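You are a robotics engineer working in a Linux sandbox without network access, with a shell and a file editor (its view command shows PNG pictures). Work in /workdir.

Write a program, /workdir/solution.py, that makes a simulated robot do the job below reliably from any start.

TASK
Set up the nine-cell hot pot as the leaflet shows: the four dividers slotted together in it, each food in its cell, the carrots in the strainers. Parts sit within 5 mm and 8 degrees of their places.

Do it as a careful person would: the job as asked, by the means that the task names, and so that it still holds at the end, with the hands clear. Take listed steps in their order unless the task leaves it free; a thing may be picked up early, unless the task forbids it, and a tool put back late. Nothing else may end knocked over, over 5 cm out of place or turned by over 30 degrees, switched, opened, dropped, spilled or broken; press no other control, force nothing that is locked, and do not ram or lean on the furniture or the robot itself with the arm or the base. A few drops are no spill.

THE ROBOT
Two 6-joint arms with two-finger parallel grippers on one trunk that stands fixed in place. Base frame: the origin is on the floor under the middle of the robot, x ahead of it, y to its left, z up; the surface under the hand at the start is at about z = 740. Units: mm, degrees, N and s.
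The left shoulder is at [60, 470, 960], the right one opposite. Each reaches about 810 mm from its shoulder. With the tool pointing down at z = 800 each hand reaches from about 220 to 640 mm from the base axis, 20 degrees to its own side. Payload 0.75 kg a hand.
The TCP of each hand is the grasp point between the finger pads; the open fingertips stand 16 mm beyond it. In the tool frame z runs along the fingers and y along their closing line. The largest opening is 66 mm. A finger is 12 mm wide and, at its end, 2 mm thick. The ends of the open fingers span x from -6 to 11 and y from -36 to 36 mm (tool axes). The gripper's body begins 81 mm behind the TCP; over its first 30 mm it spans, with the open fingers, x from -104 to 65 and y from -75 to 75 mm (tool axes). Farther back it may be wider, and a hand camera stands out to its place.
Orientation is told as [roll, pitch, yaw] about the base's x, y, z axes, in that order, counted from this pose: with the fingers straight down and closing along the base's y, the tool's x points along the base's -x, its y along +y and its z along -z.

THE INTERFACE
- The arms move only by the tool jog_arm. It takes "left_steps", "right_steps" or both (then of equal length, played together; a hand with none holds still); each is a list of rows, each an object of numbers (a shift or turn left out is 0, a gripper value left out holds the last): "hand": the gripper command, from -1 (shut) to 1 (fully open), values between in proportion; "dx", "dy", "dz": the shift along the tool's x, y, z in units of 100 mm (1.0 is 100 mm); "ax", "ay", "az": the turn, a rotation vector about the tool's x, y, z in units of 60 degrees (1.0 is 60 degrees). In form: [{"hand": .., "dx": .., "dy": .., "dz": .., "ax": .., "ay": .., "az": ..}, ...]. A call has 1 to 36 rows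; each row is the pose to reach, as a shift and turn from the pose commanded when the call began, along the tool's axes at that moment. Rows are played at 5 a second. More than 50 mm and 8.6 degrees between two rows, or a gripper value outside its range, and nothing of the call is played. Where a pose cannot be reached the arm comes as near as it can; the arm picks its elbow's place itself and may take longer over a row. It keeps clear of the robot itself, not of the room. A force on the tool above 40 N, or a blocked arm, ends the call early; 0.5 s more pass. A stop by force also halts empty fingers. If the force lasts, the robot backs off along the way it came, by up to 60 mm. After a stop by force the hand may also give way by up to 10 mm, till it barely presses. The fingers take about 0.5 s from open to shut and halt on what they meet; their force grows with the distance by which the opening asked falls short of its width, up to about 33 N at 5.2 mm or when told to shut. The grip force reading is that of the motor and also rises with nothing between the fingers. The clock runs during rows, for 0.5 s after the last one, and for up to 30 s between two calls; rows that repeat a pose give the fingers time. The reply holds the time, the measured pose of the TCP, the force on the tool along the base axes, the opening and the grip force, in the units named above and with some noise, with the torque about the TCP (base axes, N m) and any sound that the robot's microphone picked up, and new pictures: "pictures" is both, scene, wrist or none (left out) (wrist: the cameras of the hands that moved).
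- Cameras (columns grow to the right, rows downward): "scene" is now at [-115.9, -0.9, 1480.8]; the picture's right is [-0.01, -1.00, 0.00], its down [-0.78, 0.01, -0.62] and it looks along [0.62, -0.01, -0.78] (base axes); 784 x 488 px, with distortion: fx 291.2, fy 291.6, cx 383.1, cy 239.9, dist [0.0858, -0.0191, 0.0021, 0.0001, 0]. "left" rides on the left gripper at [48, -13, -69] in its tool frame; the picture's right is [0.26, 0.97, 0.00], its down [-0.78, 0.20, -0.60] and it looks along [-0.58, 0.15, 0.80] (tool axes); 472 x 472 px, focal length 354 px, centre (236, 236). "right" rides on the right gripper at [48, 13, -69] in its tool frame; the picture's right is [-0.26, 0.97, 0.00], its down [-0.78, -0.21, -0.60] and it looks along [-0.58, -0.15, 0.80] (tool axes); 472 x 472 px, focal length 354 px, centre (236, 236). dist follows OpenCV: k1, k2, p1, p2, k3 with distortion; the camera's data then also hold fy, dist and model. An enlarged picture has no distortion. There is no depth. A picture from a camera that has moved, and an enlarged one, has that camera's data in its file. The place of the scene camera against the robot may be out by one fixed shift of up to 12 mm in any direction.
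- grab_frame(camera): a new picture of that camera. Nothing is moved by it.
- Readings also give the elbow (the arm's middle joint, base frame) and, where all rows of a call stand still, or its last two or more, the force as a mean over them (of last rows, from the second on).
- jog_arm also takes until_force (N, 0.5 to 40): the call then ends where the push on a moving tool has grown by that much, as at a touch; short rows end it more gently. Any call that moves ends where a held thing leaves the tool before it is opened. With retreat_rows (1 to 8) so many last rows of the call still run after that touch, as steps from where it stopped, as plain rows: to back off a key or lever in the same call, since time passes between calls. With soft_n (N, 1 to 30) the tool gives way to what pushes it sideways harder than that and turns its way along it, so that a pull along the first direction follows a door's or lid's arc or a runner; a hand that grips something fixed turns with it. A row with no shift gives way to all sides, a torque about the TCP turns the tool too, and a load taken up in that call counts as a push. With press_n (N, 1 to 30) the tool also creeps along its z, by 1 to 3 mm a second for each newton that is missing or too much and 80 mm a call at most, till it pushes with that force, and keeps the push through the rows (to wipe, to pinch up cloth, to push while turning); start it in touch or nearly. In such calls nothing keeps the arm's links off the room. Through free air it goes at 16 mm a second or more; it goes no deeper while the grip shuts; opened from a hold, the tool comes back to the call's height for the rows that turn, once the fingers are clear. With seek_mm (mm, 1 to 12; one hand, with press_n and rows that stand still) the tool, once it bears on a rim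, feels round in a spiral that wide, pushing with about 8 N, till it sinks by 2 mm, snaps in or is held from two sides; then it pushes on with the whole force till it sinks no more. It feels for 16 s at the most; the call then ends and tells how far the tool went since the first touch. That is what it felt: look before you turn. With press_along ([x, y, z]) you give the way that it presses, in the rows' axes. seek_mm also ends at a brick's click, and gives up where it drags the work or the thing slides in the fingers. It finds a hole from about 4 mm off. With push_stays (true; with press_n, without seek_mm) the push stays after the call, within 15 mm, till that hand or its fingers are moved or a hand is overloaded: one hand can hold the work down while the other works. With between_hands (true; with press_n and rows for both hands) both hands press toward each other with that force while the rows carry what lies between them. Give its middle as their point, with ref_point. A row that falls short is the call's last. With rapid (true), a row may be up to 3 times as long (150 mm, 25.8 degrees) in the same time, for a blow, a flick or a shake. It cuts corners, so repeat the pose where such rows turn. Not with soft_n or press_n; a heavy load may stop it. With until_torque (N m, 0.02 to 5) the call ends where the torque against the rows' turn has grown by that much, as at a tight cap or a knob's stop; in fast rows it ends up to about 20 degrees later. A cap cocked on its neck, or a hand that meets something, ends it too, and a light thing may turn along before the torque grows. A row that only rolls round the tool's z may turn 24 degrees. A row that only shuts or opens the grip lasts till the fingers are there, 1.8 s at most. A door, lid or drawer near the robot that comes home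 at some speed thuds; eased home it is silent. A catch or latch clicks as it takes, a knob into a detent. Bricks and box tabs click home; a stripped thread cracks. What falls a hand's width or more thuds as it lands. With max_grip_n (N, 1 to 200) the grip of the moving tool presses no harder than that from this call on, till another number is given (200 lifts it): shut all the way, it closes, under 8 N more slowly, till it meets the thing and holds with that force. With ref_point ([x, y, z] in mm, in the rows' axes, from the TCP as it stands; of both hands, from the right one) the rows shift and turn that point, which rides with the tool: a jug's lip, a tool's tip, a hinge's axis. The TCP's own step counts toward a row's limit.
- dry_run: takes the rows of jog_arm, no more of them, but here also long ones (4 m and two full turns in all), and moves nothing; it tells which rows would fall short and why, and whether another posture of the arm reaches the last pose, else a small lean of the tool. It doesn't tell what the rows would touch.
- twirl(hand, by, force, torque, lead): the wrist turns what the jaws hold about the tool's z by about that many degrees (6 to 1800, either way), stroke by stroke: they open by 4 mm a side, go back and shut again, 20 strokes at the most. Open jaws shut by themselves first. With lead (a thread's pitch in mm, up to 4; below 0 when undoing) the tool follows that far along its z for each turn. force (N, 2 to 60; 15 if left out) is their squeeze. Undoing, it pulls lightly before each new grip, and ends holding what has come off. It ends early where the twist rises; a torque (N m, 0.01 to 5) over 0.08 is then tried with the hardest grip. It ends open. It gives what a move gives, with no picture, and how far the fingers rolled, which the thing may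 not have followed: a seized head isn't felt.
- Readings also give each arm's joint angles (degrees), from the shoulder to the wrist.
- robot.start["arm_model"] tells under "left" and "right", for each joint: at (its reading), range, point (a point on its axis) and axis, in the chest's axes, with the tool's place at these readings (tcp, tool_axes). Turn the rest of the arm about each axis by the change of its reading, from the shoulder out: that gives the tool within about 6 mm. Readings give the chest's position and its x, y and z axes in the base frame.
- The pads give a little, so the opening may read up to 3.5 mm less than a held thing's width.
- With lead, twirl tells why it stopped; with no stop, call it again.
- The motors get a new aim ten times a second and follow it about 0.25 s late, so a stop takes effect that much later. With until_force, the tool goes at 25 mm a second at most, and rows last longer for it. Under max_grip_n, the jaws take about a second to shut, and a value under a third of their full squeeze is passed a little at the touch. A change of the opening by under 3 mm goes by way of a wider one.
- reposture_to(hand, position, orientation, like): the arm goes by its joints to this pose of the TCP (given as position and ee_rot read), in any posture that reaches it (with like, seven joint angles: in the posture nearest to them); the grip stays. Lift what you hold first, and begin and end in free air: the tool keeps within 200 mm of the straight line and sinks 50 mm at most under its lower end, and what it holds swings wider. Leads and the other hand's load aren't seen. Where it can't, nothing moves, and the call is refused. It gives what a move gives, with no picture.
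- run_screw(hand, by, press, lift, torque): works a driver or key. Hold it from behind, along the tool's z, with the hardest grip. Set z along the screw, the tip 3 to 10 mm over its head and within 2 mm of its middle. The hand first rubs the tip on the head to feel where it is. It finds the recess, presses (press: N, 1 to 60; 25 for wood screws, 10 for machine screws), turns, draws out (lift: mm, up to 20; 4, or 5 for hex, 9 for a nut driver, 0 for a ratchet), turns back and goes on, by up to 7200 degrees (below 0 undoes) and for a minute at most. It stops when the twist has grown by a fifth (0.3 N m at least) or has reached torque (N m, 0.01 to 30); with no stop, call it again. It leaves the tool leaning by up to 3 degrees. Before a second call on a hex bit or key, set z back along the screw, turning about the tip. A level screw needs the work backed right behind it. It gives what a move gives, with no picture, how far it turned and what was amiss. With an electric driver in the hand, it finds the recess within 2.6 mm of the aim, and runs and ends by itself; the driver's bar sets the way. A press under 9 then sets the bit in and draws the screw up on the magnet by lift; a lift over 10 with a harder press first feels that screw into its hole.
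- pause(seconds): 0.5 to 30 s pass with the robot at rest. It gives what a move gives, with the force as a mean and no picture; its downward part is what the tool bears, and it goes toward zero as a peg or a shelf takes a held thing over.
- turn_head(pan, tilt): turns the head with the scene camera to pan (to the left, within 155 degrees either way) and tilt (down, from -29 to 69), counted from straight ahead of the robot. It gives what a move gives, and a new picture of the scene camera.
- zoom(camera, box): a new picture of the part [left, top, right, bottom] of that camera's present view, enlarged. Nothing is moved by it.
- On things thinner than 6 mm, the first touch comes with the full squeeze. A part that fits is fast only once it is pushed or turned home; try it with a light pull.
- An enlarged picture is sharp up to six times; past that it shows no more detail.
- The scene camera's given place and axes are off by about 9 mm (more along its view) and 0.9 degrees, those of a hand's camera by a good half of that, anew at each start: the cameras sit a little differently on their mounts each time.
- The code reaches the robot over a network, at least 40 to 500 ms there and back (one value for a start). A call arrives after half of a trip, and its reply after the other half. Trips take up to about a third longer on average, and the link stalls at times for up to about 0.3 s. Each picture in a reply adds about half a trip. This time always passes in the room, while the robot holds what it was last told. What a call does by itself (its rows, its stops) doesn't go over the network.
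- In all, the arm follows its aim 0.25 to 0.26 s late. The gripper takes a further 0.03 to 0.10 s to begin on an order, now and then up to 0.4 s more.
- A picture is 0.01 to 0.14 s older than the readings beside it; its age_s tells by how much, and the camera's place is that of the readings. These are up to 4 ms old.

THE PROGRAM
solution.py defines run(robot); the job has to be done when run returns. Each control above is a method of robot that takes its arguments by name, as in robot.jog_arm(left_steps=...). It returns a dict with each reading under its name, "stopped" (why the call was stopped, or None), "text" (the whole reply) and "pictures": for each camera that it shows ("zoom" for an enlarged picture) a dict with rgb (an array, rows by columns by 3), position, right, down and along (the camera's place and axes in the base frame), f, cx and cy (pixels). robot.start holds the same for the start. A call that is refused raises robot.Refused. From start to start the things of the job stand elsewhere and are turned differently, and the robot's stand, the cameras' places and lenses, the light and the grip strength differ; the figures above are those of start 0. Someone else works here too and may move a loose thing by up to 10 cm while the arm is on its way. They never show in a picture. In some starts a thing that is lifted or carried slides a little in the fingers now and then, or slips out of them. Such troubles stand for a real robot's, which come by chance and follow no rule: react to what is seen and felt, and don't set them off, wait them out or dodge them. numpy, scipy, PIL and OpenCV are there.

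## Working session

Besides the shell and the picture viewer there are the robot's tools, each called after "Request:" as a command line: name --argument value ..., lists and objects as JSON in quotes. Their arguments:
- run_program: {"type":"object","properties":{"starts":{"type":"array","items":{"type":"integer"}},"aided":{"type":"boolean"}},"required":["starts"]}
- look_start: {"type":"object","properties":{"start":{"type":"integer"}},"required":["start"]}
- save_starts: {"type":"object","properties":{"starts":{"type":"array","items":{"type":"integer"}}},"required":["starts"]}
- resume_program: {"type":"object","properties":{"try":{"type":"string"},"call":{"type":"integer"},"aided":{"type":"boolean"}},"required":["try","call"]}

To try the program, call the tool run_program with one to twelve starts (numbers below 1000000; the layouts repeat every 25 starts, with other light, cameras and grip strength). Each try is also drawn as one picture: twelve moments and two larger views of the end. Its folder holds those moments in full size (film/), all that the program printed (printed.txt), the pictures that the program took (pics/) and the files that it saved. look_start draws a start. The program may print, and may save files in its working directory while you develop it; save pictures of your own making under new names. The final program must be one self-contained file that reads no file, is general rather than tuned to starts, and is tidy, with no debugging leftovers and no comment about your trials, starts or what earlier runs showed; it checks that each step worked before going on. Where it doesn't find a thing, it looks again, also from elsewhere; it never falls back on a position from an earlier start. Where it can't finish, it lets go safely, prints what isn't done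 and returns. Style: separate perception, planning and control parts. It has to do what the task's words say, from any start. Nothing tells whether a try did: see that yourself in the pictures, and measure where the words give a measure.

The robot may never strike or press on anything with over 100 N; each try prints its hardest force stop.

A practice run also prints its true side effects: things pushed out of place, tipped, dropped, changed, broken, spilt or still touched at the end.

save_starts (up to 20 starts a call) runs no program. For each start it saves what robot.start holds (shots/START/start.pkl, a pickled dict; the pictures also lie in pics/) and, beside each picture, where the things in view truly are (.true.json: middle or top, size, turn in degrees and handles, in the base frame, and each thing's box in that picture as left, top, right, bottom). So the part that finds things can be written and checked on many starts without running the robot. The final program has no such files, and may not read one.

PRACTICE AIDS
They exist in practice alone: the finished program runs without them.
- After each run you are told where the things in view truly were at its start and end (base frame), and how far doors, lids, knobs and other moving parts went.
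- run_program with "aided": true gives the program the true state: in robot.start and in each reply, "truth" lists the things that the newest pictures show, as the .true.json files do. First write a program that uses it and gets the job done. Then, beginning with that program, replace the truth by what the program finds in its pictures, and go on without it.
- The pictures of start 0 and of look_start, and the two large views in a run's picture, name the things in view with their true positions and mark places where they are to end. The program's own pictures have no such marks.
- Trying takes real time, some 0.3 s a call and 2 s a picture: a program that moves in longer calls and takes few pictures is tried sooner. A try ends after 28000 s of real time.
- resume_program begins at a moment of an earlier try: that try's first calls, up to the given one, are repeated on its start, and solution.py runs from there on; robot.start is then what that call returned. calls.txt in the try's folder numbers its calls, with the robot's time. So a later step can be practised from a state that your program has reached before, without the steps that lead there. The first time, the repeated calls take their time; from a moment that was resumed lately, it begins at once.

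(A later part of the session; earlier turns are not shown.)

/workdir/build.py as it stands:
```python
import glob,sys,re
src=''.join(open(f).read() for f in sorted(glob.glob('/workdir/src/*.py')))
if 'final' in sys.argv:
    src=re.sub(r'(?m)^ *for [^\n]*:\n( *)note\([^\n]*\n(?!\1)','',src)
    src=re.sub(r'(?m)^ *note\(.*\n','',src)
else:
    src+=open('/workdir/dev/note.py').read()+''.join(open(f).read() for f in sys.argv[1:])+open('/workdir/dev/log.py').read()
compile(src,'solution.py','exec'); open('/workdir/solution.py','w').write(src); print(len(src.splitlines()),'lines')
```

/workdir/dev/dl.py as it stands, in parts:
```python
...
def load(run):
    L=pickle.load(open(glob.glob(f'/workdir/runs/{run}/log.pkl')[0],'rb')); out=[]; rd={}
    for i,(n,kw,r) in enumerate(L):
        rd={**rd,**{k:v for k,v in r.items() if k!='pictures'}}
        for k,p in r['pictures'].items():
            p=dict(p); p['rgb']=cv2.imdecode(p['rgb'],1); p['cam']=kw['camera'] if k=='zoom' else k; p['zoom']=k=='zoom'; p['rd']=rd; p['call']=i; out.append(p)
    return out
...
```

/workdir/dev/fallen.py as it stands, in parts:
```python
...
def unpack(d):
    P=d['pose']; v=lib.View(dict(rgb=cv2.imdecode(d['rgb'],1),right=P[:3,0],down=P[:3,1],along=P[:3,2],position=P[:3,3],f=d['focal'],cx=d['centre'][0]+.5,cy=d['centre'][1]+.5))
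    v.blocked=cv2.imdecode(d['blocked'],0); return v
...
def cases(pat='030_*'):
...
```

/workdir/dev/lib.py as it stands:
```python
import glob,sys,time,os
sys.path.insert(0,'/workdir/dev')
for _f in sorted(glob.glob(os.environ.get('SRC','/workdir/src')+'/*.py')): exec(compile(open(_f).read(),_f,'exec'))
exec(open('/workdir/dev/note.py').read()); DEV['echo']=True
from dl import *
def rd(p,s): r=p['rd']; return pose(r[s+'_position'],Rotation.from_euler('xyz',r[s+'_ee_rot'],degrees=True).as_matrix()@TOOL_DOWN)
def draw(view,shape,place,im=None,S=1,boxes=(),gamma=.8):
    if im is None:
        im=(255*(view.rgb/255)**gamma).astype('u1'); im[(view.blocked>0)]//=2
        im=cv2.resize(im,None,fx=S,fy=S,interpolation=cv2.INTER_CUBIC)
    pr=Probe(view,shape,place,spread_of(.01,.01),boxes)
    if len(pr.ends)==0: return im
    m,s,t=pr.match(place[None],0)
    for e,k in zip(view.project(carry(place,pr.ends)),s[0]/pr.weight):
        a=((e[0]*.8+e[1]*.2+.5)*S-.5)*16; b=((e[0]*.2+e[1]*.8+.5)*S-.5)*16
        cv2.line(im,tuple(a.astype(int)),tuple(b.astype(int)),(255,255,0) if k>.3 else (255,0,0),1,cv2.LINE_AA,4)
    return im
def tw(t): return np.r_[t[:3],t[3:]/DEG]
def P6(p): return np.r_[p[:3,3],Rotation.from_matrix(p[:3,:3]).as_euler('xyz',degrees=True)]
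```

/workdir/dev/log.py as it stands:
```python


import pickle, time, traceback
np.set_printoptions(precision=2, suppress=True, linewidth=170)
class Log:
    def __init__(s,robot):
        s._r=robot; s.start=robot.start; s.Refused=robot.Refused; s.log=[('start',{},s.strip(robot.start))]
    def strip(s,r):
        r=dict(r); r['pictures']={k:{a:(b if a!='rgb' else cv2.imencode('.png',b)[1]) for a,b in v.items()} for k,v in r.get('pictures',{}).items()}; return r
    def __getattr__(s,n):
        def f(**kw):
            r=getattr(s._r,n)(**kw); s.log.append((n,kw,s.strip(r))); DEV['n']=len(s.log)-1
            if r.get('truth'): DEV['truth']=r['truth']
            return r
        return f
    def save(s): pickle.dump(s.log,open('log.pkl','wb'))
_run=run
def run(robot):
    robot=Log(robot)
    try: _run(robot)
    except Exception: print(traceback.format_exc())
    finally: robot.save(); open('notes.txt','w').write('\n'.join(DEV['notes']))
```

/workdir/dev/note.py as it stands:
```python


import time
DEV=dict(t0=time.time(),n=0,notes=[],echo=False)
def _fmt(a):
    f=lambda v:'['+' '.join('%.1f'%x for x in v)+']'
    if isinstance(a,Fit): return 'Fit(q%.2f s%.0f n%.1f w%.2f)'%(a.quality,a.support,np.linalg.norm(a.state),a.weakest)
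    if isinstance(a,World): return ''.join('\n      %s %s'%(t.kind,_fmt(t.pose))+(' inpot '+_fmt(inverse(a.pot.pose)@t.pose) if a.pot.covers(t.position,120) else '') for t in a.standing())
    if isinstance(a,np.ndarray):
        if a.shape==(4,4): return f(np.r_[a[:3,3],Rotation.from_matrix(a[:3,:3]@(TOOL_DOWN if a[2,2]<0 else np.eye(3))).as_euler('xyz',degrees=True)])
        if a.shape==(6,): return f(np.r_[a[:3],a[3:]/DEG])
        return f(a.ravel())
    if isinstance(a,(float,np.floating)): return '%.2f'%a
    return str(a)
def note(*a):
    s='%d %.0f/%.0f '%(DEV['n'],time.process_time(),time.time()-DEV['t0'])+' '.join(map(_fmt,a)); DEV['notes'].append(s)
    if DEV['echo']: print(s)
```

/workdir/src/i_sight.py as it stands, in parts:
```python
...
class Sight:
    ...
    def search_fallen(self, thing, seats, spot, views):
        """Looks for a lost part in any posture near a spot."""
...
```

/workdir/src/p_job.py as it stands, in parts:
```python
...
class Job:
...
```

```bash
cd /workdir/dev; export OMP_NUM_THREADS=1 OPENBLAS_NUM_THREADS=1; cat fallen.py; cat > t1.py <<'E'
from fallen import *
cv2.setNumThreads(1); DEV['echo']=True
C=[c for c in cases(sys.argv[1]) if c['name']==sys.argv[2]]
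class R: start=pickle.load(open('../shots/0/start.pkl','rb'))
for c in C:
    J=lib.Job(R); W=J.sight.world=c['W']; th=c['thing']; t=c['true']
    print(c['kind'],c['spot'],t, c['off'])
    V=[unpack(d) for d in c['views']]; J.sight.search_fallen(th,lib.SEATS,c['spot'],V)
    print(th.pose)
E
python t1.py '030_start23' 23/176
```

```text
"""cases of fallen parts from run 030"""
from replay import *
import lib
NAME={v:k for k,v in KIND.items()}|dict.fromkeys(DIVIDERS,'slotted divider')
def unpack(d):
    P=d['pose']; v=lib.View(dict(rgb=cv2.imdecode(d['rgb'],1),right=P[:3,0],down=P[:3,1],along=P[:3,2],position=P[:3,3],f=d['focal'],cx=d['centre'][0]+.5,cy=d['centre'][1]+.5))
    v.blocked=cv2.imdecode(d['blocked'],0); return v
def mid(kind,p): return lib.Thing(kind).corners(p).mean(0)
def cases(pat='030_*'):
    out=[]
    for f in sorted(glob.glob(f'../runs/{pat}/cases.pkl')):
        for c in pickle.load(open(f,'rb')):
            c['name']=f.split('/')[2][9:]+'/%d'%c['call']; W=lib.World([k for k,p in c['world'][3:]]+[c['kind']])
            for t,(k,p) in zip([W.pot,W.tray,W.rack]+W.parts,c['world']): t.pose=p
            T=[t for t in c['truth'] if t['name']==NAME[c['kind']] and all(np.linalg.norm(mid(k,p)-t['centre'])>19 or 8<t['tilt']<172 for k,p in c['world'] if NAME.get(k)==t['name'])]
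            pot=next(t for t in c['truth'] if 'pot' in t['name']); c['off']=np.r_[W.pot.position[:2]-pot['centre'][:2],0]
            c['true']=min(T,key=lambda t:np.linalg.norm(t['centre']-c['spot']),default=None); c['W']=W; c['thing']=W.parts[-1]; out.append(c)
    return out
if __name__=='__main__':
    for i,c in enumerate(cases()):
        t=c['true']; print(i,c['name'],c['kind'],c['spot'].round(),''.join('FT'[o] for o in c['ok']),t and (t['centre'],t['yaw'],t['tilt']),c['lost'][1:] and c['lost'])
mushroom [338.25 -81.37 817.29] {'name': 'shiitake mushroom', 'centre': [421.0, -156.0, 755.0], 'size': [45.0, 45.0, 24.0], 'yaw': -107.0, 'tilt': 150, 'foot_top_z': [731.0, 779.0]} [-6.43 10.65  0.  ]
0 7/7 fallen mushroom Fit(q0.71 s32 n3.2 w0.64) Fit(q0.64 s31 n2.7 w0.28) Fit(q0.61 s30 n3.5 w0.45) Fit(q0.58 s29 n2.9 w0.20) [421.3 -231.4 767.5 1.4 0.7 155.8]
None
```

```bash
cd /workdir/dev; export OMP_NUM_THREADS=1 OPENBLAS_NUM_THREADS=1; cat lib.py; SRC=/tmp/src_034 python t1.py '030_start23' 23/176; diff -r /tmp/src_034/f_find.py ../src/f_find.py
```

```text
import glob,sys,time,os
sys.path.insert(0,'/workdir/dev')
for _f in sorted(glob.glob(os.environ.get('SRC','/workdir/src')+'/*.py')): exec(compile(open(_f).read(),_f,'exec'))
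exec(open('/workdir/dev/note.py').read()); DEV['echo']=True
from dl import *
def rd(p,s): r=p['rd']; return pose(r[s+'_position'],Rotation.from_euler('xyz',r[s+'_ee_rot'],degrees=True).as_matrix()@TOOL_DOWN)
def draw(view,shape,place,im=None,S=1,boxes=(),gamma=.8):
    if im is None:
        im=(255*(view.rgb/255)**gamma).astype('u1'); im[(view.blocked>0)]//=2
        im=cv2.resize(im,None,fx=S,fy=S,interpolation=cv2.INTER_CUBIC)
    pr=Probe(view,shape,place,spread_of(.01,.01),boxes)
    if len(pr.ends)==0: return im
    m,s,t=pr.match(place[None],0)
    for e,k in zip(view.project(carry(place,pr.ends)),s[0]/pr.weight):
        a=((e[0]*.8+e[1]*.2+.5)*S-.5)*16; b=((e[0]*.2+e[1]*.8+.5)*S-.5)*16
        cv2.line(im,tuple(a.astype(int)),tuple(b.astype(int)),(255,255,0) if k>.3 else (255,0,0),1,cv2.LINE_AA,4)
    return im
def tw(t): return np.r_[t[:3],t[3:]/DEG]
def P6(p): return np.r_[p[:3,3],Rotation.from_matrix(p[:3,:3]).as_euler('xyz',degrees=True)]
mushroom [338.25 -81.37 817.29] {'name': 'shiitake mushroom', 'centre': [421.0, -156.0, 755.0], 'size': [45.0, 45.0, 24.0], 'yaw': -107.0, 'tilt': 150, 'foot_top_z': [731.0, 779.0]} [-6.43 10.65  0.  ]
0 8/7 fallen mushroom Fit(q0.71 s32 n2.9 w0.56) Fit(q0.65 s31 n2.9 w0.42) Fit(q0.64 s31 n2.8 w0.30) Fit(q0.63 s31 n2.9 w0.23) [421.3 -231.4 767.4 -0.6 0.3 34.4]
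None
89c89
< def coloured_share(view, kind, place, boxes):
---
> def coloured_share(view, kind, place, boxes, if_unseen=0.0):
95c95
<     return view.sample(pixels, colour_mask(view, kind)).mean() if len(pixels) else 0.0
---
>     return view.sample(pixels, colour_mask(view, kind)).mean() if len(pixels) else if_unseen
117a118,120
>         places = view.on_level(np.indices(view.size).T, TABLE + 30)
>         self.colour[np.linalg.norm(places - spot, axis=2) > 1.4 * SEARCH_REACH] = 0
>         self.colour[(places[..., 0] > LEAFLET_FRONT) & (kind in FOOD_SIZES)] = 0
129a133,139
>     def attract(self, places, point, random):
>         """Shifts each of these poses sideways, so that this point of the part falls on some pixel of its colour."""
>         pixels = np.argwhere(self.colour)[:, ::-1]
>         if len(pixels):
>             points = places[:, :3, :3] @ point + places[:, :3, 3]
>             places[:, :3, 3] += self.view.on_level(random.choice(pixels, len(places)), points[:, 2:]) - points
> 
174a185,187
>     if kind == "strainer":
>         for clue, share in zip(clues, np.array_split(places[:, 0], len(clues) + 2)):
>             clue.attract(share, middle, random)
```

```bash
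cd /workdir/dev; export OMP_NUM_THREADS=1 OPENBLAS_NUM_THREADS=1; cat tplan.py; (time python tplan.py 0 1 2 3 4 5 6 7 8 9 10 11 12 > /tmp/tp1.txt) 2>&1 | grep real & (python tplan.py 13 14 15 16 17 18 19 20 21 22 23 24 > /tmp/tp2.txt); wait; cat /tmp/tp1.txt /tmp/tp2.txt | cut -c1-200 | head -60; grep -c NONE /tmp/tp1.txt /tmp/tp2.txt
```

```text
from hv import *
LAY=pickle.load(open('lay.pkl','rb'))
class R: start=pickle.load(open('../shots/0/start.pkl','rb'))
def mkworld(s):
    J=Job(R); W=J.world; sc=tscene(LAY[s]); 
    for k,p in sc:
        if k=='pot': W.pot.pose=p
        else: next(t for t in W.parts if t.kind==k and t.pose is None).pose=p@flat_pose(0,0,0,np.pi/2*(k in FOOD_SIZES))
    d=[p for k,p in sc if k in DIVIDERS]; W.rack.pose=flat_pose(*np.mean(d,0)[:2,3],740,yaw_of(d[0]))
    f=np.array([p[:3,3] for k,p in sc if k in FOOD_SIZES]); c=f.mean(0); z=(f-c)@[1,1j,0]; W.tray.pose=flat_pose(*c[:2],740,np.angle(-np.sum(z**4))/4)
    return J
if __name__=='__main__':
  for s in map(int,sys.argv[1:]):
    J=mkworld(s); W=J.world; home=W.pot.pose
    g,h=plan_slide(W,J.arms,WORKPLACE); note('START',s,'slide',home,g,*[x.tool for x in h]); W.move(W.pot,g)
    for seat in SEATS:
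        for _ in range(3):
            if seat.occupant(W): break
            m=plan_move(W,J.arms,seat)
            if m is None: note('NONE',seat.name); break
            note(seat.name,m.arm.side,m.cost,'from',m.thing.pose@m.grasp.tool,'to',m.goal@m.grasp.tool,'drop',release_height(m.goal@m.grasp.tool,m.grasp.width,W.standing([m.thing]))); m.thing.pose=m.goal
    g,h=plan_slide(W,J.arms,home); note('back',g)
real	3m37.776s
0 0/0 START 0 slide [532.0 32.0 740.0 0.0 0.0 -1.0] [328.0 -5.0 740.0 0.0 0.0 0.0] [-71.2 115.5 60.0 0.0 0.0 0.0] [-71.2 -115.5 60.0 0.0 0.0 0.0]
0 1/1 the lower divider at cell (+0.5, +0) left 0.14 from [579.7 345.4 802.0 0.0 0.0 -13.0] to [366.0 -7.8 796.0 0.0 0.0 -90.0] drop 0.00
0 2/1 the lower divider at cell (-0.5, +0) left 0.07 from [562.7 277.4 802.0 0.0 0.0 -13.0] to [290.0 -7.8 796.0 0.0 0.0 -90.0] drop 0.00
0 2/2 the upper divider at cell (+0, -0.5) left 0.83 from [571.1 311.5 802.2 0.0 -5.0 -13.0] to [330.2 -43.0 796.2 -0.0 -5.0 0.0] drop 0.00
0 3/3 the upper divider at cell (+0, +0.5) left 0.35 from [554.7 243.4 802.0 0.0 0.0 -13.0] to [330.8 33.0 796.0 0.0 0.0 0.0] drop 0.00
0 5/5 the strainer at cell (+0, +1) right 12.47 from [697.6 -333.8 833.6 0.0 -25.0 24.0] to [543.3 -83.0 833.6 0.0 -25.0 84.0] drop 0.00
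0 6/6 the strainer at cell (+0, +1) right 3.88 from [543.9 -83.0 833.6 0.0 -20.0 -6.0] to [328.0 100.1 837.6 0.0 -20.0 90.0] drop 0.00
0 7/6 the strainer at cell (+0, -1) right 8.41 from [693.1 -231.9 833.6 0.0 -30.0 6.0] to [327.4 -109.5 837.6 -0.0 -30.0 0.0] drop 0.00
0 8/7 the tofu at cell (+1, +0) right 6.09 from [569.8 -253.9 775.5 0.0 0.0 3.0] to [406.8 -5.0 776.0 0.0 0.0 0.0] drop 1.57
0 9/8 the tofu at cell (-1, +0) right 5.43 from [501.8 -180.2 775.5 0.0 0.0 -5.0] to [254.8 -5.0 776.0 0.0 0.0 0.0] drop 1.57
0 10/9 the corn at cell (+1, +1) right 35.42 from [490.9 -323.0 767.2 0.0 -20.0 44.0] to [403.0 70.0 767.7 0.0 -20.0 45.0] drop 30.30
0 11/11 the corn at cell (-1, -1) right 24.90 from [426.4 -173.7 767.0 0.0 0.0 124.0] to [250.0 -79.0 767.5 0.0 0.0 135.0] drop 20.41
0 12/12 the soup at cell (+0, +0) right 19.79 from [498.8 -251.1 767.5 0.0 0.0 -3.0] to [330.8 -5.0 768.0 0.0 0.0 0.0] drop 16.09
0 13/13 the carrot at cell (+0, +1) right 33.32 from [569.7 -183.3 767.3 0.0 -15.0 46.0] to [327.7 70.7 771.8 0.0 -15.0 45.0] drop 31.66
0 14/14 the carrot at cell (+0, -1) right 30.98 from [421.3 -315.2 767.0 0.0 0.0 83.0] to [328.0 -78.2 771.5 0.0 0.0 90.0] drop 30.50
0 15/15 the mushroom at cell (-1, +1) right 28.93 from [427.3 -245.4 764.5 0.0 0.0 36.0] to [254.0 73.0 765.0 0.0 0.0 45.0] drop 25.09
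0 16/16 the mushroom at cell (+1, -1) right 32.46 from [564.8 -322.9 764.5 0.0 0.0 50.0] to [406.0 -79.0 765.0 0.0 0.0 45.0] drop 25.09
0 16/16 back [532.0 32.0 740.0 0.0 0.0 -1.0]
0 16/16 START 1 slide [573.0 27.0 740.0 0.0 0.0 5.0] [328.0 -5.0 740.0 0.0 0.0 0.0] [-71.2 115.5 60.0 0.0 0.0 0.0] [-71.2 -115.5 60.0 0.0 0.0 0.0]
0 17/17 the lower divider at cell (+0.5, +0) left 0.32 from [520.5 353.3 802.0 0.0 0.0 28.0] to [366.0 -7.8 796.0 0.0 0.0 -90.0] drop 0.00
0 17/17 the lower divider at cell (-0.5, +0) left 0.30 from [553.5 291.3 802.0 0.0 0.0 28.0] to [290.0 -7.8 796.0 0.0 0.0 -90.0] drop 0.00
0 18/18 the upper divider at cell (+0, -0.5) left 1.07 from [536.9 322.0 802.2 0.0 -5.0 28.0] to [330.2 -43.0 796.2 0.0 -5.0 -0.0] drop 0.00
0 19/18 the upper divider at cell (+0, +0.5) left 0.59 from [570.5 261.3 802.0 0.0 0.0 28.0] to [330.8 33.0 796.0 0.0 0.0 0.0] drop 0.00
0 21/20 the strainer at cell (+0, +1) right 11.29 from [686.3 -358.9 833.6 0.0 -20.0 27.0] to [328.5 -265.1 833.6 0.0 -20.0 27.0] drop 0.00
0 21/21 the strainer at cell (+0, +1) right 4.67 from [328.2 -265.9 833.6 0.0 -20.0 -63.0] to [328.0 100.1 837.6 0.0 -20.0 90.0] drop 0.00
0 22/22 the strainer at cell (+0, -1) right 6.76 from [669.2 -224.9 833.6 0.0 -25.0 -4.0] to [328.0 -109.5 837.6 0.0 -25.0 -0.0] drop 0.00
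0 23/22 the tofu at cell (+1, +0) right 6.09 from [562.8 -263.9 775.5 0.0 0.0 3.0] to [406.8 -5.0 776.0 0.0 0.0 0.0] drop 1.57
0 24/23 the tofu at cell (-1, +0) right 5.42 from [494.8 -190.2 775.5 0.0 0.0 -5.0] to [254.8 -5.0 776.0 0.0 0.0 0.0] drop 1.57
0 25/24 the corn at cell (+1, +1) right 35.18 from [419.8 -187.8 767.2 0.0 -20.0 34.0] to [403.0 70.0 767.7 0.0 -20.0 45.0] drop 30.30
0 26/26 the corn at cell (-1, -1) right 23.77 from [488.0 -330.1 767.0 0.0 0.0 44.0] to [254.0 -79.0 767.5 0.0 0.0 45.0] drop 20.41
0 27/27 the soup at cell (+0, +0) right 19.79 from [491.8 -261.1 767.5 0.0 0.0 -3.0] to [330.8 -5.0 768.0 0.0 0.0 0.0] drop 16.09
0 28/28 the carrot at cell (+0, +1) right 33.33 from [562.7 -194.3 767.3 0.0 -15.0 46.0] to [327.7 70.7 771.8 0.0 -15.0 45.0] drop 31.66
0 29/29 the carrot at cell (+0, -1) right 30.99 from [415.3 -326.2 767.0 0.0 0.0 83.0] to [328.0 -78.2 771.5 0.0 0.0 90.0] drop 30.50
0 30/30 the mushroom at cell (-1, +1) right 28.94 from [420.3 -256.4 764.5 0.0 0.0 36.0] to [254.0 73.0 765.0 0.0 0.0 45.0] drop 25.09
0 31/31 the mushroom at cell (+1, -1) right 33.29 from [558.3 -336.1 764.7 0.0 -5.0 -40.0] to [405.2 -82.2 765.2 0.0 -5.0 -45.0] drop 24.64
0 31/31 back [573.0 27.0 740.0 0.0 0.0 5.0]
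0 32/31 START 2 slide [534.0 21.0 740.0 0.0 0.0 0.0] [328.0 -5.0 740.0 0.0 0.0 0.0] [-71.2 115.5 60.0 0.0 0.0 0.0] [-71.2 -115.5 60.0 0.0 0.0 0.0]
0 32/32 the lower divider at cell (+0.5, +0) left 0.14 from [489.5 283.8 802.0 0.0 0.0 -26.0] to [366.0 -7.8 796.0 0.0 0.0 -90.0] drop 0.00
0 33/33 the lower divider at cell (-0.5, +0) left 0.08 from [519.5 347.8 802.0 0.0 0.0 -26.0] to [290.0 -7.8 796.0 0.0 0.0 -90.0] drop 0.00
0 33/33 the upper divider at cell (+0, -0.5) left 0.83 from [474.0 253.0 802.2 -0.0 -5.0 -26.0] to [330.2 -43.0 796.2 0.0 -5.0 0.0] drop 0.00
0 34/34 the upper divider at cell (+0, +0.5) left 0.34 from [504.5 315.8 802.0 0.0 0.0 -26.0] to [330.8 33.0 796.0 0.0 0.0 0.0] drop 0.00
0 36/36 the strainer at cell (+0, +1) right 13.29 from [700.3 -344.9 833.6 0.0 -25.0 -6.0] to [543.3 -83.0 833.6 0.0 -25.0 84.0] drop 0.00
0 37/37 the strainer at cell (+0, +1) right 3.88 from [543.9 -83.0 833.6 0.0 -20.0 -6.0] to [328.0 100.1 837.6 0.0 -20.0 90.0] drop 0.00
0 38/38 the strainer at cell (+0, -1) right 12.33 from [689.6 -226.0 830.3 0.0 35.0 167.0] to [322.3 -109.5 834.3 0.0 35.0 180.0] drop 0.00
0 38/38 the tofu at cell (+1, +0) right 6.16 from [533.8 -179.1 775.5 0.0 0.0 -2.0] to [406.8 -5.0 776.0 0.0 0.0 0.0] drop 1.57
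0 39/39 the tofu at cell (-1, +0) right 7.67 from [603.7 -249.8 775.7 0.0 -5.0 6.0] to [253.7 -5.0 776.2 0.0 -5.0 0.0] drop 4.30
0 40/40 the corn at cell (+1, +1) right 35.17 from [458.8 -179.9 767.2 0.0 -20.0 37.0] to [403.0 70.0 767.7 0.0 -20.0 45.0] drop 30.30
0 42/42 the corn at cell (-1, -1) right 23.79 from [531.9 -319.0 767.0 0.0 0.0 47.0] to [254.0 -79.0 767.5 0.0 0.0 45.0] drop 20.41
0 42/42 the soup at cell (+0, +0) right 19.76 from [533.8 -250.0 767.5 0.0 0.0 0.0] to [330.8 -5.0 768.0 0.0 0.0 0.0] drop 16.09
0 43/43 the carrot at cell (+0, +1) right 33.35 from [601.7 -179.3 767.3 0.0 -15.0 49.0] to [327.7 70.7 771.8 0.0 -15.0 45.0] drop 31.66
0 44/44 the carrot at cell (+0, -1) right 31.04 from [459.2 -318.2 767.0 0.0 0.0 86.0] to [328.0 -78.2 771.5 0.0 0.0 90.0] drop 30.50
0 46/46 the mushroom at cell (-1, +1) right 28.94 from [462.2 -248.2 764.5 0.0 0.0 39.0] to [254.0 73.0 765.0 0.0 0.0 45.0] drop 25.09
0 47/47 the mushroom at cell (+1, -1) right 32.49 from [602.7 -318.8 764.5 0.0 0.0 53.0] to [406.0 -79.0 765.0 0.0 0.0 45.0] drop 25.09
0 47/47 back [534.0 21.0 740.0 0.0 0.0 0.0]
0 47/47 START 3 slide [529.0 23.0 740.0 0.0 0.0 5.0] [328.0 -5.0 740.0 0.0 0.0 0.0] [-71.2 115.5 60.0 0.0 0.0 0.0] [-71.2 -115.5 60.0 0.0 0.0 0.0]
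0 47/47 the lower divider at cell (+0.5, +0) left 0.16 from [562.8 338.0 802.0 0.0 0.0 -1.0] to [366.0 -7.8 796.0 0.0 0.0 -90.0] drop 0.00
0 48/48 the lower divider at cell (-0.5, +0) left 0.11 from [561.8 268.0 802.0 0.0 0.0 -1.0] to [290.0 -7.8 796.0 0.0 0.0 -90.0] drop 0.00
0 49/49 the upper divider at cell (+0, -0.5) left 0.86 from [561.2 303.0 802.2 0.0 -5.0 -1.0] to [330.2 -43.0 796.2 0.0 -5.0 -0.0] drop 0.00
0 49/49 the upper divider at cell (+0, +0.5) left 0.40 from [560.8 233.0 802.0 0.0 0.0 -1.0] to [330.8 33.0 796.0 0.0 0.0 0.0] drop 0.00
0 52/52 the strainer at cell (+0, +1) right 10.06 from [655.6 -356.9 833.4 0.0 -10.0 -9.0] to [338.2 -256.6 833.4 -0.0 -10.0 51.0] drop 0.00
/tmp/tp1.txt:0
/tmp/tp2.txt:0
```

```bash
cd /workdir; cat src/m_control.py src/h_world.py; cat dev/x_drop.py dev/x_slips.py; cat dev/judge.py
```

```text
# ======================================================================================
# Control: moving soft arms with friction
# ======================================================================================

MAX_ROWS = 36
MAX_STEP = (45.0, 8.3 * DEG)


class Trouble(Exception):
    """A step did not work out."""


def in_short_steps(tracks):
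    """The drives' lists of commanded poses, with more put in wherever a row would step too far."""
    pairs = {drive: list(zip([drive.command] + track, track)) for drive, track in tracks.items()}
    gaps = np.array([[gap(a, b) for a, b in track] for track in pairs.values()])
    counts = (gaps // MAX_STEP).max(axis=(0, 2)).astype(int) + 1
    return {drive: [nudged(a, twist_between(a, b) * (k + 1) / count) for (a, b), count in zip(track, counts) for k in range(count)]
            for drive, track in pairs.items()}


class Link:
    """The robot's controls, with the newest readings kept."""

    def __init__(self, robot):
        self.robot = robot
        self.readings = dict(robot.start)
        self.moves = 0

    def call(self, name, **arguments):
        try:
            reply = getattr(self.robot, name)(**arguments)
        except self.robot.Refused as refusal:
            raise Trouble(f"{name} was refused: {refusal}") from refusal
        self.readings.update(reply)
        self.moves += name not in ("zoom", "grab_frame")
        return reply

    def play(self, tracks, opening=None, **options):
        """Plays a list of commanded poses for each drive, all together."""
        fingers = {} if opening is None else {"hand": float(np.clip(2 * opening / MAX_OPENING - 1, -1, 1))}
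        tracks = in_short_steps(tracks)
        for first in range(0, max(map(len, tracks.values())), MAX_ROWS):
            parts = {drive: track[first:first + MAX_ROWS] for drive, track in tracks.items()}
            steps = {drive.side + "_steps": [drive.row(command) | fingers for command in part] for drive, part in parts.items()}
            reply = self.call("jog_arm", **steps, **options)
            stopped = reply["stopped"] or "out of reach" * ("out of reach" in reply["text"])
            for drive, part in parts.items():
                drive.command = drive.relaxed() if stopped else part[-1]
                drive.command_known &= not stopped
            if stopped:
                raise Trouble(f"the move was stopped: {stopped}")


class Friction:
    """Learns how far each joint's command has to lead it: sag plus a band against the motion."""

    PRIOR = np.array([[0, 0, .29, 0], [-.05, -.14, .24, .055], [0, -.15, .25, .055],
                      [0, 0, .16, 0], [0, 0, .09, 0], [0, 0, .33, 0]]) * DEG
    SPREAD = np.array([[.03, 0, .1, 0], [.15, .05, .15, .02], [.1, .06, .1, .02],
                       [.03, .3, .05, .1], [.03, .3, .05, .1], [.03, .3, .08, 0]]) * DEG
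    NOISE = 0.2 * DEG

    def __init__(self):
        self.weights = self.PRIOR.copy()
        self.covariance = np.array([np.diag(s**2) for s in self.SPREAD])

    @staticmethod
    def features(loads, way):
        return np.stack([np.ones(6), loads, way, way * np.abs(loads)], axis=1)

    def lead(self, loads, way):
        return np.sum(self.weights * self.features(loads, way), axis=1)

    def learn(self, loads, way, lead, joints):
        features = self.features(loads, way)
        for j in np.flatnonzero(joints):
            self.covariance[j] += np.diag(0.1 * self.SPREAD[j]) ** 2
            spread = self.covariance[j] @ features[j]
            variance = features[j] @ spread + self.NOISE**2
            surprise = np.clip(lead[j] - self.weights[j] @ features[j], -2.5 * variance**0.5, 2.5 * variance**0.5)
            self.weights[j] += spread * surprise / variance
            self.covariance[j] -= np.outer(spread, spread) / variance


class Drive:
    """Works out the commands that make one arm's readings follow a path."""

    def __init__(self, link, side):
        self.link, self.side = link, side
        self.chain = Chain(link.readings["arm_model"][side], np.round(link.readings["chest position"]))
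        self.friction = Friction()
        self.command = self.reading
        self.command_known = False
        self.way, self.run = np.zeros(6), np.zeros(6)
        self.payload = 0.0

    @property
    def reading(self):
        angles = self.link.readings[self.side + "_ee_rot"]
        rotation = Rotation.from_euler("xyz", angles, degrees=True).as_matrix() @ TOOL_DOWN
        return pose(self.link.readings[self.side + "_position"], rotation)

    @property
    def opening(self):
        return self.link.readings[self.side + "_gripper_width"]

    @property
    def squeezes(self):
        return self.link.readings[self.side + "_grasp_force"] > 2

    def loads(self, q):
        return self.chain.loads(q, self.payload)

    def relaxed(self):
        """The command that holds the arm where it stands without pressing on anything."""
        q = self.chain.joints(self.reading)
        self.way = np.zeros(6)
        return self.chain.tool(q + self.friction.lead(self.loads(q), self.way))

    def anchor(self):
        """Gives the arm an absolute command where it stands, since rows count from the command."""
        command = self.relaxed()
        angles = Rotation.from_matrix(command[:3, :3] @ TOOL_DOWN).as_euler("xyz", degrees=True)
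        self.link.call("reposture_to", hand=self.side, position=command[:3, 3].tolist(),
                       orientation=angles.tolist(), like=list(self.link.readings[self.side + "_joint angles"]))
        self.command, self.command_known = command, True

    def row(self, command):
        twist = twist_between(self.command, command) / np.repeat([100, 60 * DEG], 3)
        return dict(zip(("dx", "dy", "dz", "ax", "ay", "az"), twist.tolist()))

    def between(self, a, b, share):
        """A pose on the way from a to b; the wrist turns the way that keeps it within its range."""
        headings = [np.arctan2(*self.chain.to_wrist(p)[1::-1]) for p in (a, b)]
        yaws = [heading + wrap(tool_yaw(p) - heading) for p, heading in zip((a, b), headings)]
        blend = a + (b - a) * share
        return tool_pose(blend[:3, 3], yaws[0] + (yaws[1] - yaws[0]) * share, blend[:3, 2])

    def path(self, stations, speed):
        """Poses for the rows through the stations, easing in and out; speed is in mm a row."""
        stations = [self.reading] + list(stations)
        lengths = []
        for a, b in zip(stations, stations[1:]):
            angle = 2 * gap(a, self.between(a, b, 0.5))[1] / DEG
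            lengths.append(max(gap(a, b)[0] / speed, angle / min(6.0, speed / 3), 1e-3))
        marks = np.r_[0, np.cumsum(lengths)]
        poses = []
        for mark in eased(int(np.ceil(marks[-1])) + 3) * marks[-1]:
            k = min(np.searchsorted(marks, mark) - 1, len(lengths) - 1)
            poses.append(self.between(stations[k], stations[k + 1], (mark - marks[k]) / lengths[k]))
        return poses

    def commands(self, poses):
        """Leads each joint by its sag and friction, so that the readings pass through the poses."""
        track = np.array([self.chain.joints(p) for p in [self.reading] + poses])
        self.way, self.run = np.zeros(6), np.zeros(6)
        commands = []
        for k, q in enumerate(track):
            ahead = track[min(k + 3, len(track) - 1)] - q
            flips = (np.abs(ahead) > 0.05 * DEG) & (np.sign(ahead) != self.way)
            self.way[flips], self.run[flips] = np.sign(ahead[flips]), 0
            self.run += np.abs(q - track[max(k - 1, 0)])
            commands.append(self.chain.tool(q + self.friction.lead(self.loads(q), self.way)))
        return commands

    def learn_friction(self):
        if self.command_known:
            q = self.chain.joints(self.reading)
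            self.friction.learn(self.loads(q), self.way, self.chain.joints(self.command) - q, self.run > 1.2 * DEG)


def eased(count):
    """Shares of a way for so many rows, slow at both ends."""
    pace = np.minimum(1, np.minimum(np.arange(1, count + 1) / 3, np.arange(count, 0, -1) / 4))
    return np.cumsum(pace) / pace.sum()


class Arm(Drive):
    """A drive that is told true poses, with its camera's mount and what its hand holds."""

    def __init__(self, link, side):
        super().__init__(link, side)
        self.calibration = Calibration(self.chain)
        self.mount = self.held = self.grip = self.width = None
        outward = np.sign(self.chain.shoulder[1])
        self.rest = tool_pose((300, 480 * outward, 1000), -30 * DEG * outward)

    @property
    def pose(self):
        return self.calibration.true_pose(self.reading)

    @property
    def held_pose(self):
        return self.pose @ self.grip

    def holding_at(self, place):
        """The tool's pose that brings the held part to a place."""
        return place @ inverse(self.grip)

    def reaches(self, place, slack=12.0):
        return self.chain.slack(place) > -40 and self.chain.reaches(self.calibration.reading_for(place), slack)

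    def strain(self, place):
        """A cost for poses near the end of the arm's reach or of its wrist's roll."""
        slack = self.chain.slack(place)
        return (self.chain.joints(place)[5] / (100 * DEG)) ** 2 + (max(0, 40 - slack) / 15) ** 2 + (max(0, 20 - slack) / 3) ** 2

    def go(self, stations, speed=25.0, opening=None, free=True):
        """Moves through true poses; free tells that it touches nothing at the end."""
        poses = self.path([self.calibration.reading_for(station) for station in stations], speed)
        self.link.play({self: self.commands(poses)}, opening)
        if free:
            self.learn_friction()
        note("go", self.side, stations[-1], "off", self.pose[:3, 3] - stations[-1][:3, 3], gap(self.pose, stations[-1])[1] / DEG)

    def settle(self, goal, sideways, height, tries=3):
        """Rises a little and comes down anew, aiming off by half the miss, until the hand is that near the goal."""
        aim = goal
        for _ in range(tries):
            miss = self.pose[:3, 3] - goal[:3, 3]
            if np.hypot(*miss[:2]) < sideways and abs(miss[2]) < height:
                return
            aim = shifted(aim, -np.clip(miss / 2, -1, 1))
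            self.go([shifted(aim, Z * 12), aim], 5.0, free=False)

    def drag(self, goal):
        """Moves sideways against friction, aiming farther and farther beyond the goal until the hand is there."""
        aim = goal
        for _ in range(6):
            self.go([aim], 3.0, free=False)
            miss = (self.pose[:3, 3] - goal[:3, 3]) * (1, 1, 0)
            if np.linalg.norm(miss) < 1.3:
                return
            aim = shifted(aim, -np.clip(0.8 * miss, -2.5, 2.5))

    def grips(self, width):
        return 0.72 * width - 0.9 < self.opening < width + 3 and self.squeezes

    def take(self, thing, grasp):
        self.held, self.width, thing.holder = thing, grasp.width, self
        self.grip = max(either_way_up(thing.kind, inverse(grasp.tool)), key=tilt_of)
        self.payload = 0.25 if thing.kind in DIVIDERS else 0.04

    def give_up(self):
        self.held.pose, self.held.holder = self.held_pose, None
        self.held, self.payload = None, 0.0

    def set_fingers(self, opening, rows=3, **options):
        self.link.play({self: [self.relaxed()] * rows}, opening, **options)


# ======================================================================================
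# Perception: what is known of the table
# ======================================================================================

TIPPED = 12 * DEG


def turned_over(kind, place, rotations):
    """The poses of a part that is turned about its middle by each of the rotations."""
    middle = pose(Thing(kind).corners(np.eye(4)).mean(axis=0))
    return [place @ middle @ pose(rotation=rotation) @ inverse(middle) for rotation in rotations]


def either_way_up(kind, place):
    """A pose, and those with another side up in which the part looks the same."""
    if kind == "tofu":
        return turned_over(kind, place, [turn(X * k * np.pi / 2) for k in range(4)] + [swing(Z, X), swing(Z, -X)])
    return turned_over(kind, place, [np.eye(3), turn(X * np.pi)]) if kind in ("soup", "carrot", "corn") else [place]


class Thing:
    """A part with its pose (None while it is lost), the arm that holds it, and how often in a row a hand has missed it."""

    def __init__(self, kind):
        self.kind, self.pose, self.holder, self.last_seen = kind, None, None, None
        self.misses, self.has_fallen = 0, False

    @property
    def shape(self):
        return SHAPES[self.kind]

    @property
    def position(self):
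        return self.pose[:3, 3]

    @property
    def middle(self):
        return self.corners().mean(axis=0)

    @property
    def is_tipped(self):
        return tilt_of(self.pose) > TIPPED

    def lose(self, fallen=False):
        self.last_seen, self.has_fallen = self.pose, fallen or self.is_tipped
        self.pose, self.misses = None, 0

    def covers(self, point, half):
        return self.pose is not None and np.all(np.abs(carry(inverse(self.pose), point)[:2]) < half)

    def corners(self, place=None):
        """Corners of the box around it, at its own pose or at another."""
        points = np.concatenate([self.shape.ends.reshape(-1, 3)] + self.shape.bodies)
        box = list(itertools.product(*zip(points.min(axis=0), points.max(axis=0))))
        return carry(self.pose if place is None else place, box)


class World:
    def __init__(self, kinds):
        self.pot, self.tray, self.rack = Thing("pot"), Thing("tray"), Thing("rack")
        self.parts = [Thing(kind) for kind in kinds]

    def standing(self, without=()):
        """The things that have been found and are in no hand."""
        return [thing for thing in [self.pot, self.tray, self.rack] + self.parts
                if thing.pose is not None and thing.holder is None and thing not in without]

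    def lost(self):
        return [part for part in self.parts if part.pose is None]

    def with_contents(self, thing):
        """The thing, and what stands in it."""
        half = {"pot": POT_WALL, "tray": TRAY_HALF, "rack": RACK_HALF}.get(thing.kind, 0)
        return [thing] + [part for part in self.standing() if part in self.parts and thing.covers(part.middle, half)]

    def is_taken(self, place, kind):
        """Whether a part stands there already that leaves no room for one of this kind."""
        rivals = FOOD_SIZES if kind in FOOD_SIZES else DIVIDERS if kind in DIVIDERS else (kind,)
        return any(np.linalg.norm(part.position[:2] - place[:2, 3]) < 20 for part in self.standing() if part.kind in rivals)

    def move(self, thing, place):
        step = place @ inverse(thing.pose)
        for moved in self.with_contents(thing):
            moved.pose = step @ moved.pose

    def boxes(self, without=()):
        return [box for thing in self.standing(without) for box in thing.shape.boxes_at(thing.pose)]

    def floor(self, point, kind):
        """The height on which a part of this kind stands at that point."""
        for thing in self.standing():
            if thing.kind == "strainer" and kind in FOOD_SIZES and thing.covers(point, 15):
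                return thing.position[2] + CUP_FLOOR
        for thing, half, height in ((self.pot, POT_WALL, POT_FLOOR), (self.tray, TRAY_HALF, TRAY_FLOOR),
                                    (self.rack, RACK_HALF, RACK_FLOOR)):
            if thing.covers(point, half):
                return TABLE + height
        return TABLE

    def stands(self, thing):
        """Whether a part is upright on its floor, rather than tipped or on top of something."""
        return not thing.is_tipped and thing.corners()[:, 2].min() < self.floor(thing.position, thing.kind) + 7

    def find(self, thing, place):
        """Takes note of a part that was seen in a pose; one that stands is put flat on its floor."""
        thing.pose = min(either_way_up(thing.kind, place), key=tilt_of)
        if thing.kind not in DIVIDERS and self.stands(thing):
            thing.pose = flat_pose(*thing.position[:2], self.floor(thing.position, thing.kind), yaw_of(thing.pose))


def shape_of(things, frame):
    """The things as one shape in the given frame."""
    return Shape.joined([(thing.shape, inverse(frame) @ thing.pose) for thing in things])


def rack_slots(rack):
    return [rack @ pose((0, (1.5 - k) * RACK_PITCH, RACK_FLOOR + DIVIDER_HEIGHT / 2)) for k in range(4)]


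class Dropper:
    """lets chosen carries slip: DEV['drop']=rows after the grip"""
    def __init__(s,r): s._r=r; s.start=r.start; s.Refused=r.Refused; s.left=None
    def __getattr__(s,n): return getattr(s._r,n)
    def jog_arm(s,**kw):
        keys=[k for k in kw if k.endswith('_steps')]
        if 'max_grip_n' in kw and len(keys)==1 and DEV.get('drop') is not None:
            s.left,s.key=DEV.pop('drop'),keys[0]; r=s._r.jog_arm(**kw); s.w=r[s.key[:-5]+'gripper_width']; return r
        if s.left is not None and s.key in kw:
            rows=kw[s.key]
            if rows[0].get('hand',-1)>-1: s.left=None
            elif s.left<len(rows):
                k=s.left; s.left=None; rows=(rows+rows[-1:]*4); h=min(1,2*(s.w+5)/66-1)
                kw[s.key]=(rows[:k]+[dict(r,hand=h) for r in rows[k:k+3]]+[dict(rows[k+2],hand=h)]*2)[:36]
                r=dict(s._r.jog_arm(**kw)); r['stopped']='dev slip %d'%k; return r
            else: s.left-=len(rows)
        return s._r.jog_arm(**kw)

_plain=run
def run(robot):
    rng=np.random.default_rng(int(robot.start['pictures']['scene']['rgb'].sum()))
    todo={SEATS[rng.integers(4)]:rng.integers(15,27),SEATS[4+rng.integers(2)]:rng.integers(14,27)}
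    for j in rng.permutation(9)[:3]: todo[SEATS[6+j]]=rng.integers(17,25)
    serve=Job.serve
    def slipping(job,seat):
        if seat in todo: DEV['drop']=int(todo.pop(seat)); print('SLIP',DEV['n'],seat.name,DEV['drop'])
        try: return serve(job,seat)
        finally: DEV.pop('drop',None)
    Job.serve=slipping
    _plain(Dropper(robot))
"""judge.py 'GLOB': worst offsets in the pot's frame, from the truth in an aided run's last pictures"""
import pickle,sys,glob,numpy as np
SE={'slotted divider':[(38,0,771,90),(-38,0,771,90),(0,38,771,0),(0,-38,771,0)],'strainer':[(0,78.5,794,90),(0,-78.5,794,-90)],'tofu cube':[(76,0,761,0),(-76,0,761,0)],
'corn round':[(76,76,756.4,None),(-76,-76,756.4,None)],'soup base block':[(0,0,757,0)],'carrot round':[(0,76,760,None),(0,-76,760,None)],'shiitake mushroom':[(76,-76,756,None),(-76,76,756,None)]}
PER={'slotted divider':180,'strainer':360}
for d in sorted(glob.glob('../runs/'+sys.argv[1])):
    try: L=pickle.load(open(d+'/log.pkl','rb'))
    except Exception as e: print(d,e); continue
    T=None
    for n,kw,r in L[::-1]:
        t=r.get('truth') or []
        if any(x['name']=='square pot' for x in t) and (T is None or len(t)>len(T)): T=t
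        if n=='jog_arm' and T: break
    pot=next(x for x in T if x['name']=='square pot'); a=np.radians(pot['yaw']+90); R=np.array([[np.cos(a),np.sin(a)],[-np.sin(a),np.cos(a)]])
    out=[]
    for name,seats in SE.items():
        for x,y,z,yaw in seats:
            c=[(np.linalg.norm(np.r_[R@(np.array(t['centre'][:2])-pot['centre'][:2])-(x,y),t['centre'][2]-z]),t) for t in T if t['name']==name]
            if not c: out.append((999,0,name)); continue
            e,t=min(c,key=lambda q:q[0]); p=PER.get(name,90)
            ang=0 if yaw is None else abs((t['yaw']-np.degrees(a)-yaw+p/2)%p-p/2)
            tilt=t['tilt'] if name in('strainer','shiitake mushroom') else min(t['tilt'],180-t['tilt']) if name!='tofu cube' else abs((t['tilt']+45)%90-45)
            out.append((e,max(ang,tilt),name))
    w=max(out); v=max(out,key=lambda o:o[1])
    print(d[8:],'OK  ' if w[0]<=5 and v[1]<=8 else 'FAIL','%.1f %s; %.1f deg %s'%(w[0],w[2],v[1],v[2]),len(L),'calls',[ (t['name'],t['tilt']) for t in T if t['tilt']>8 and t['name']!='slotted divider'])
```

```bash
cd /workdir; cp -r src /tmp/src_035; python build.py dev/x_drop.py dev/x_slips.py
```

```text
2782 lines
```

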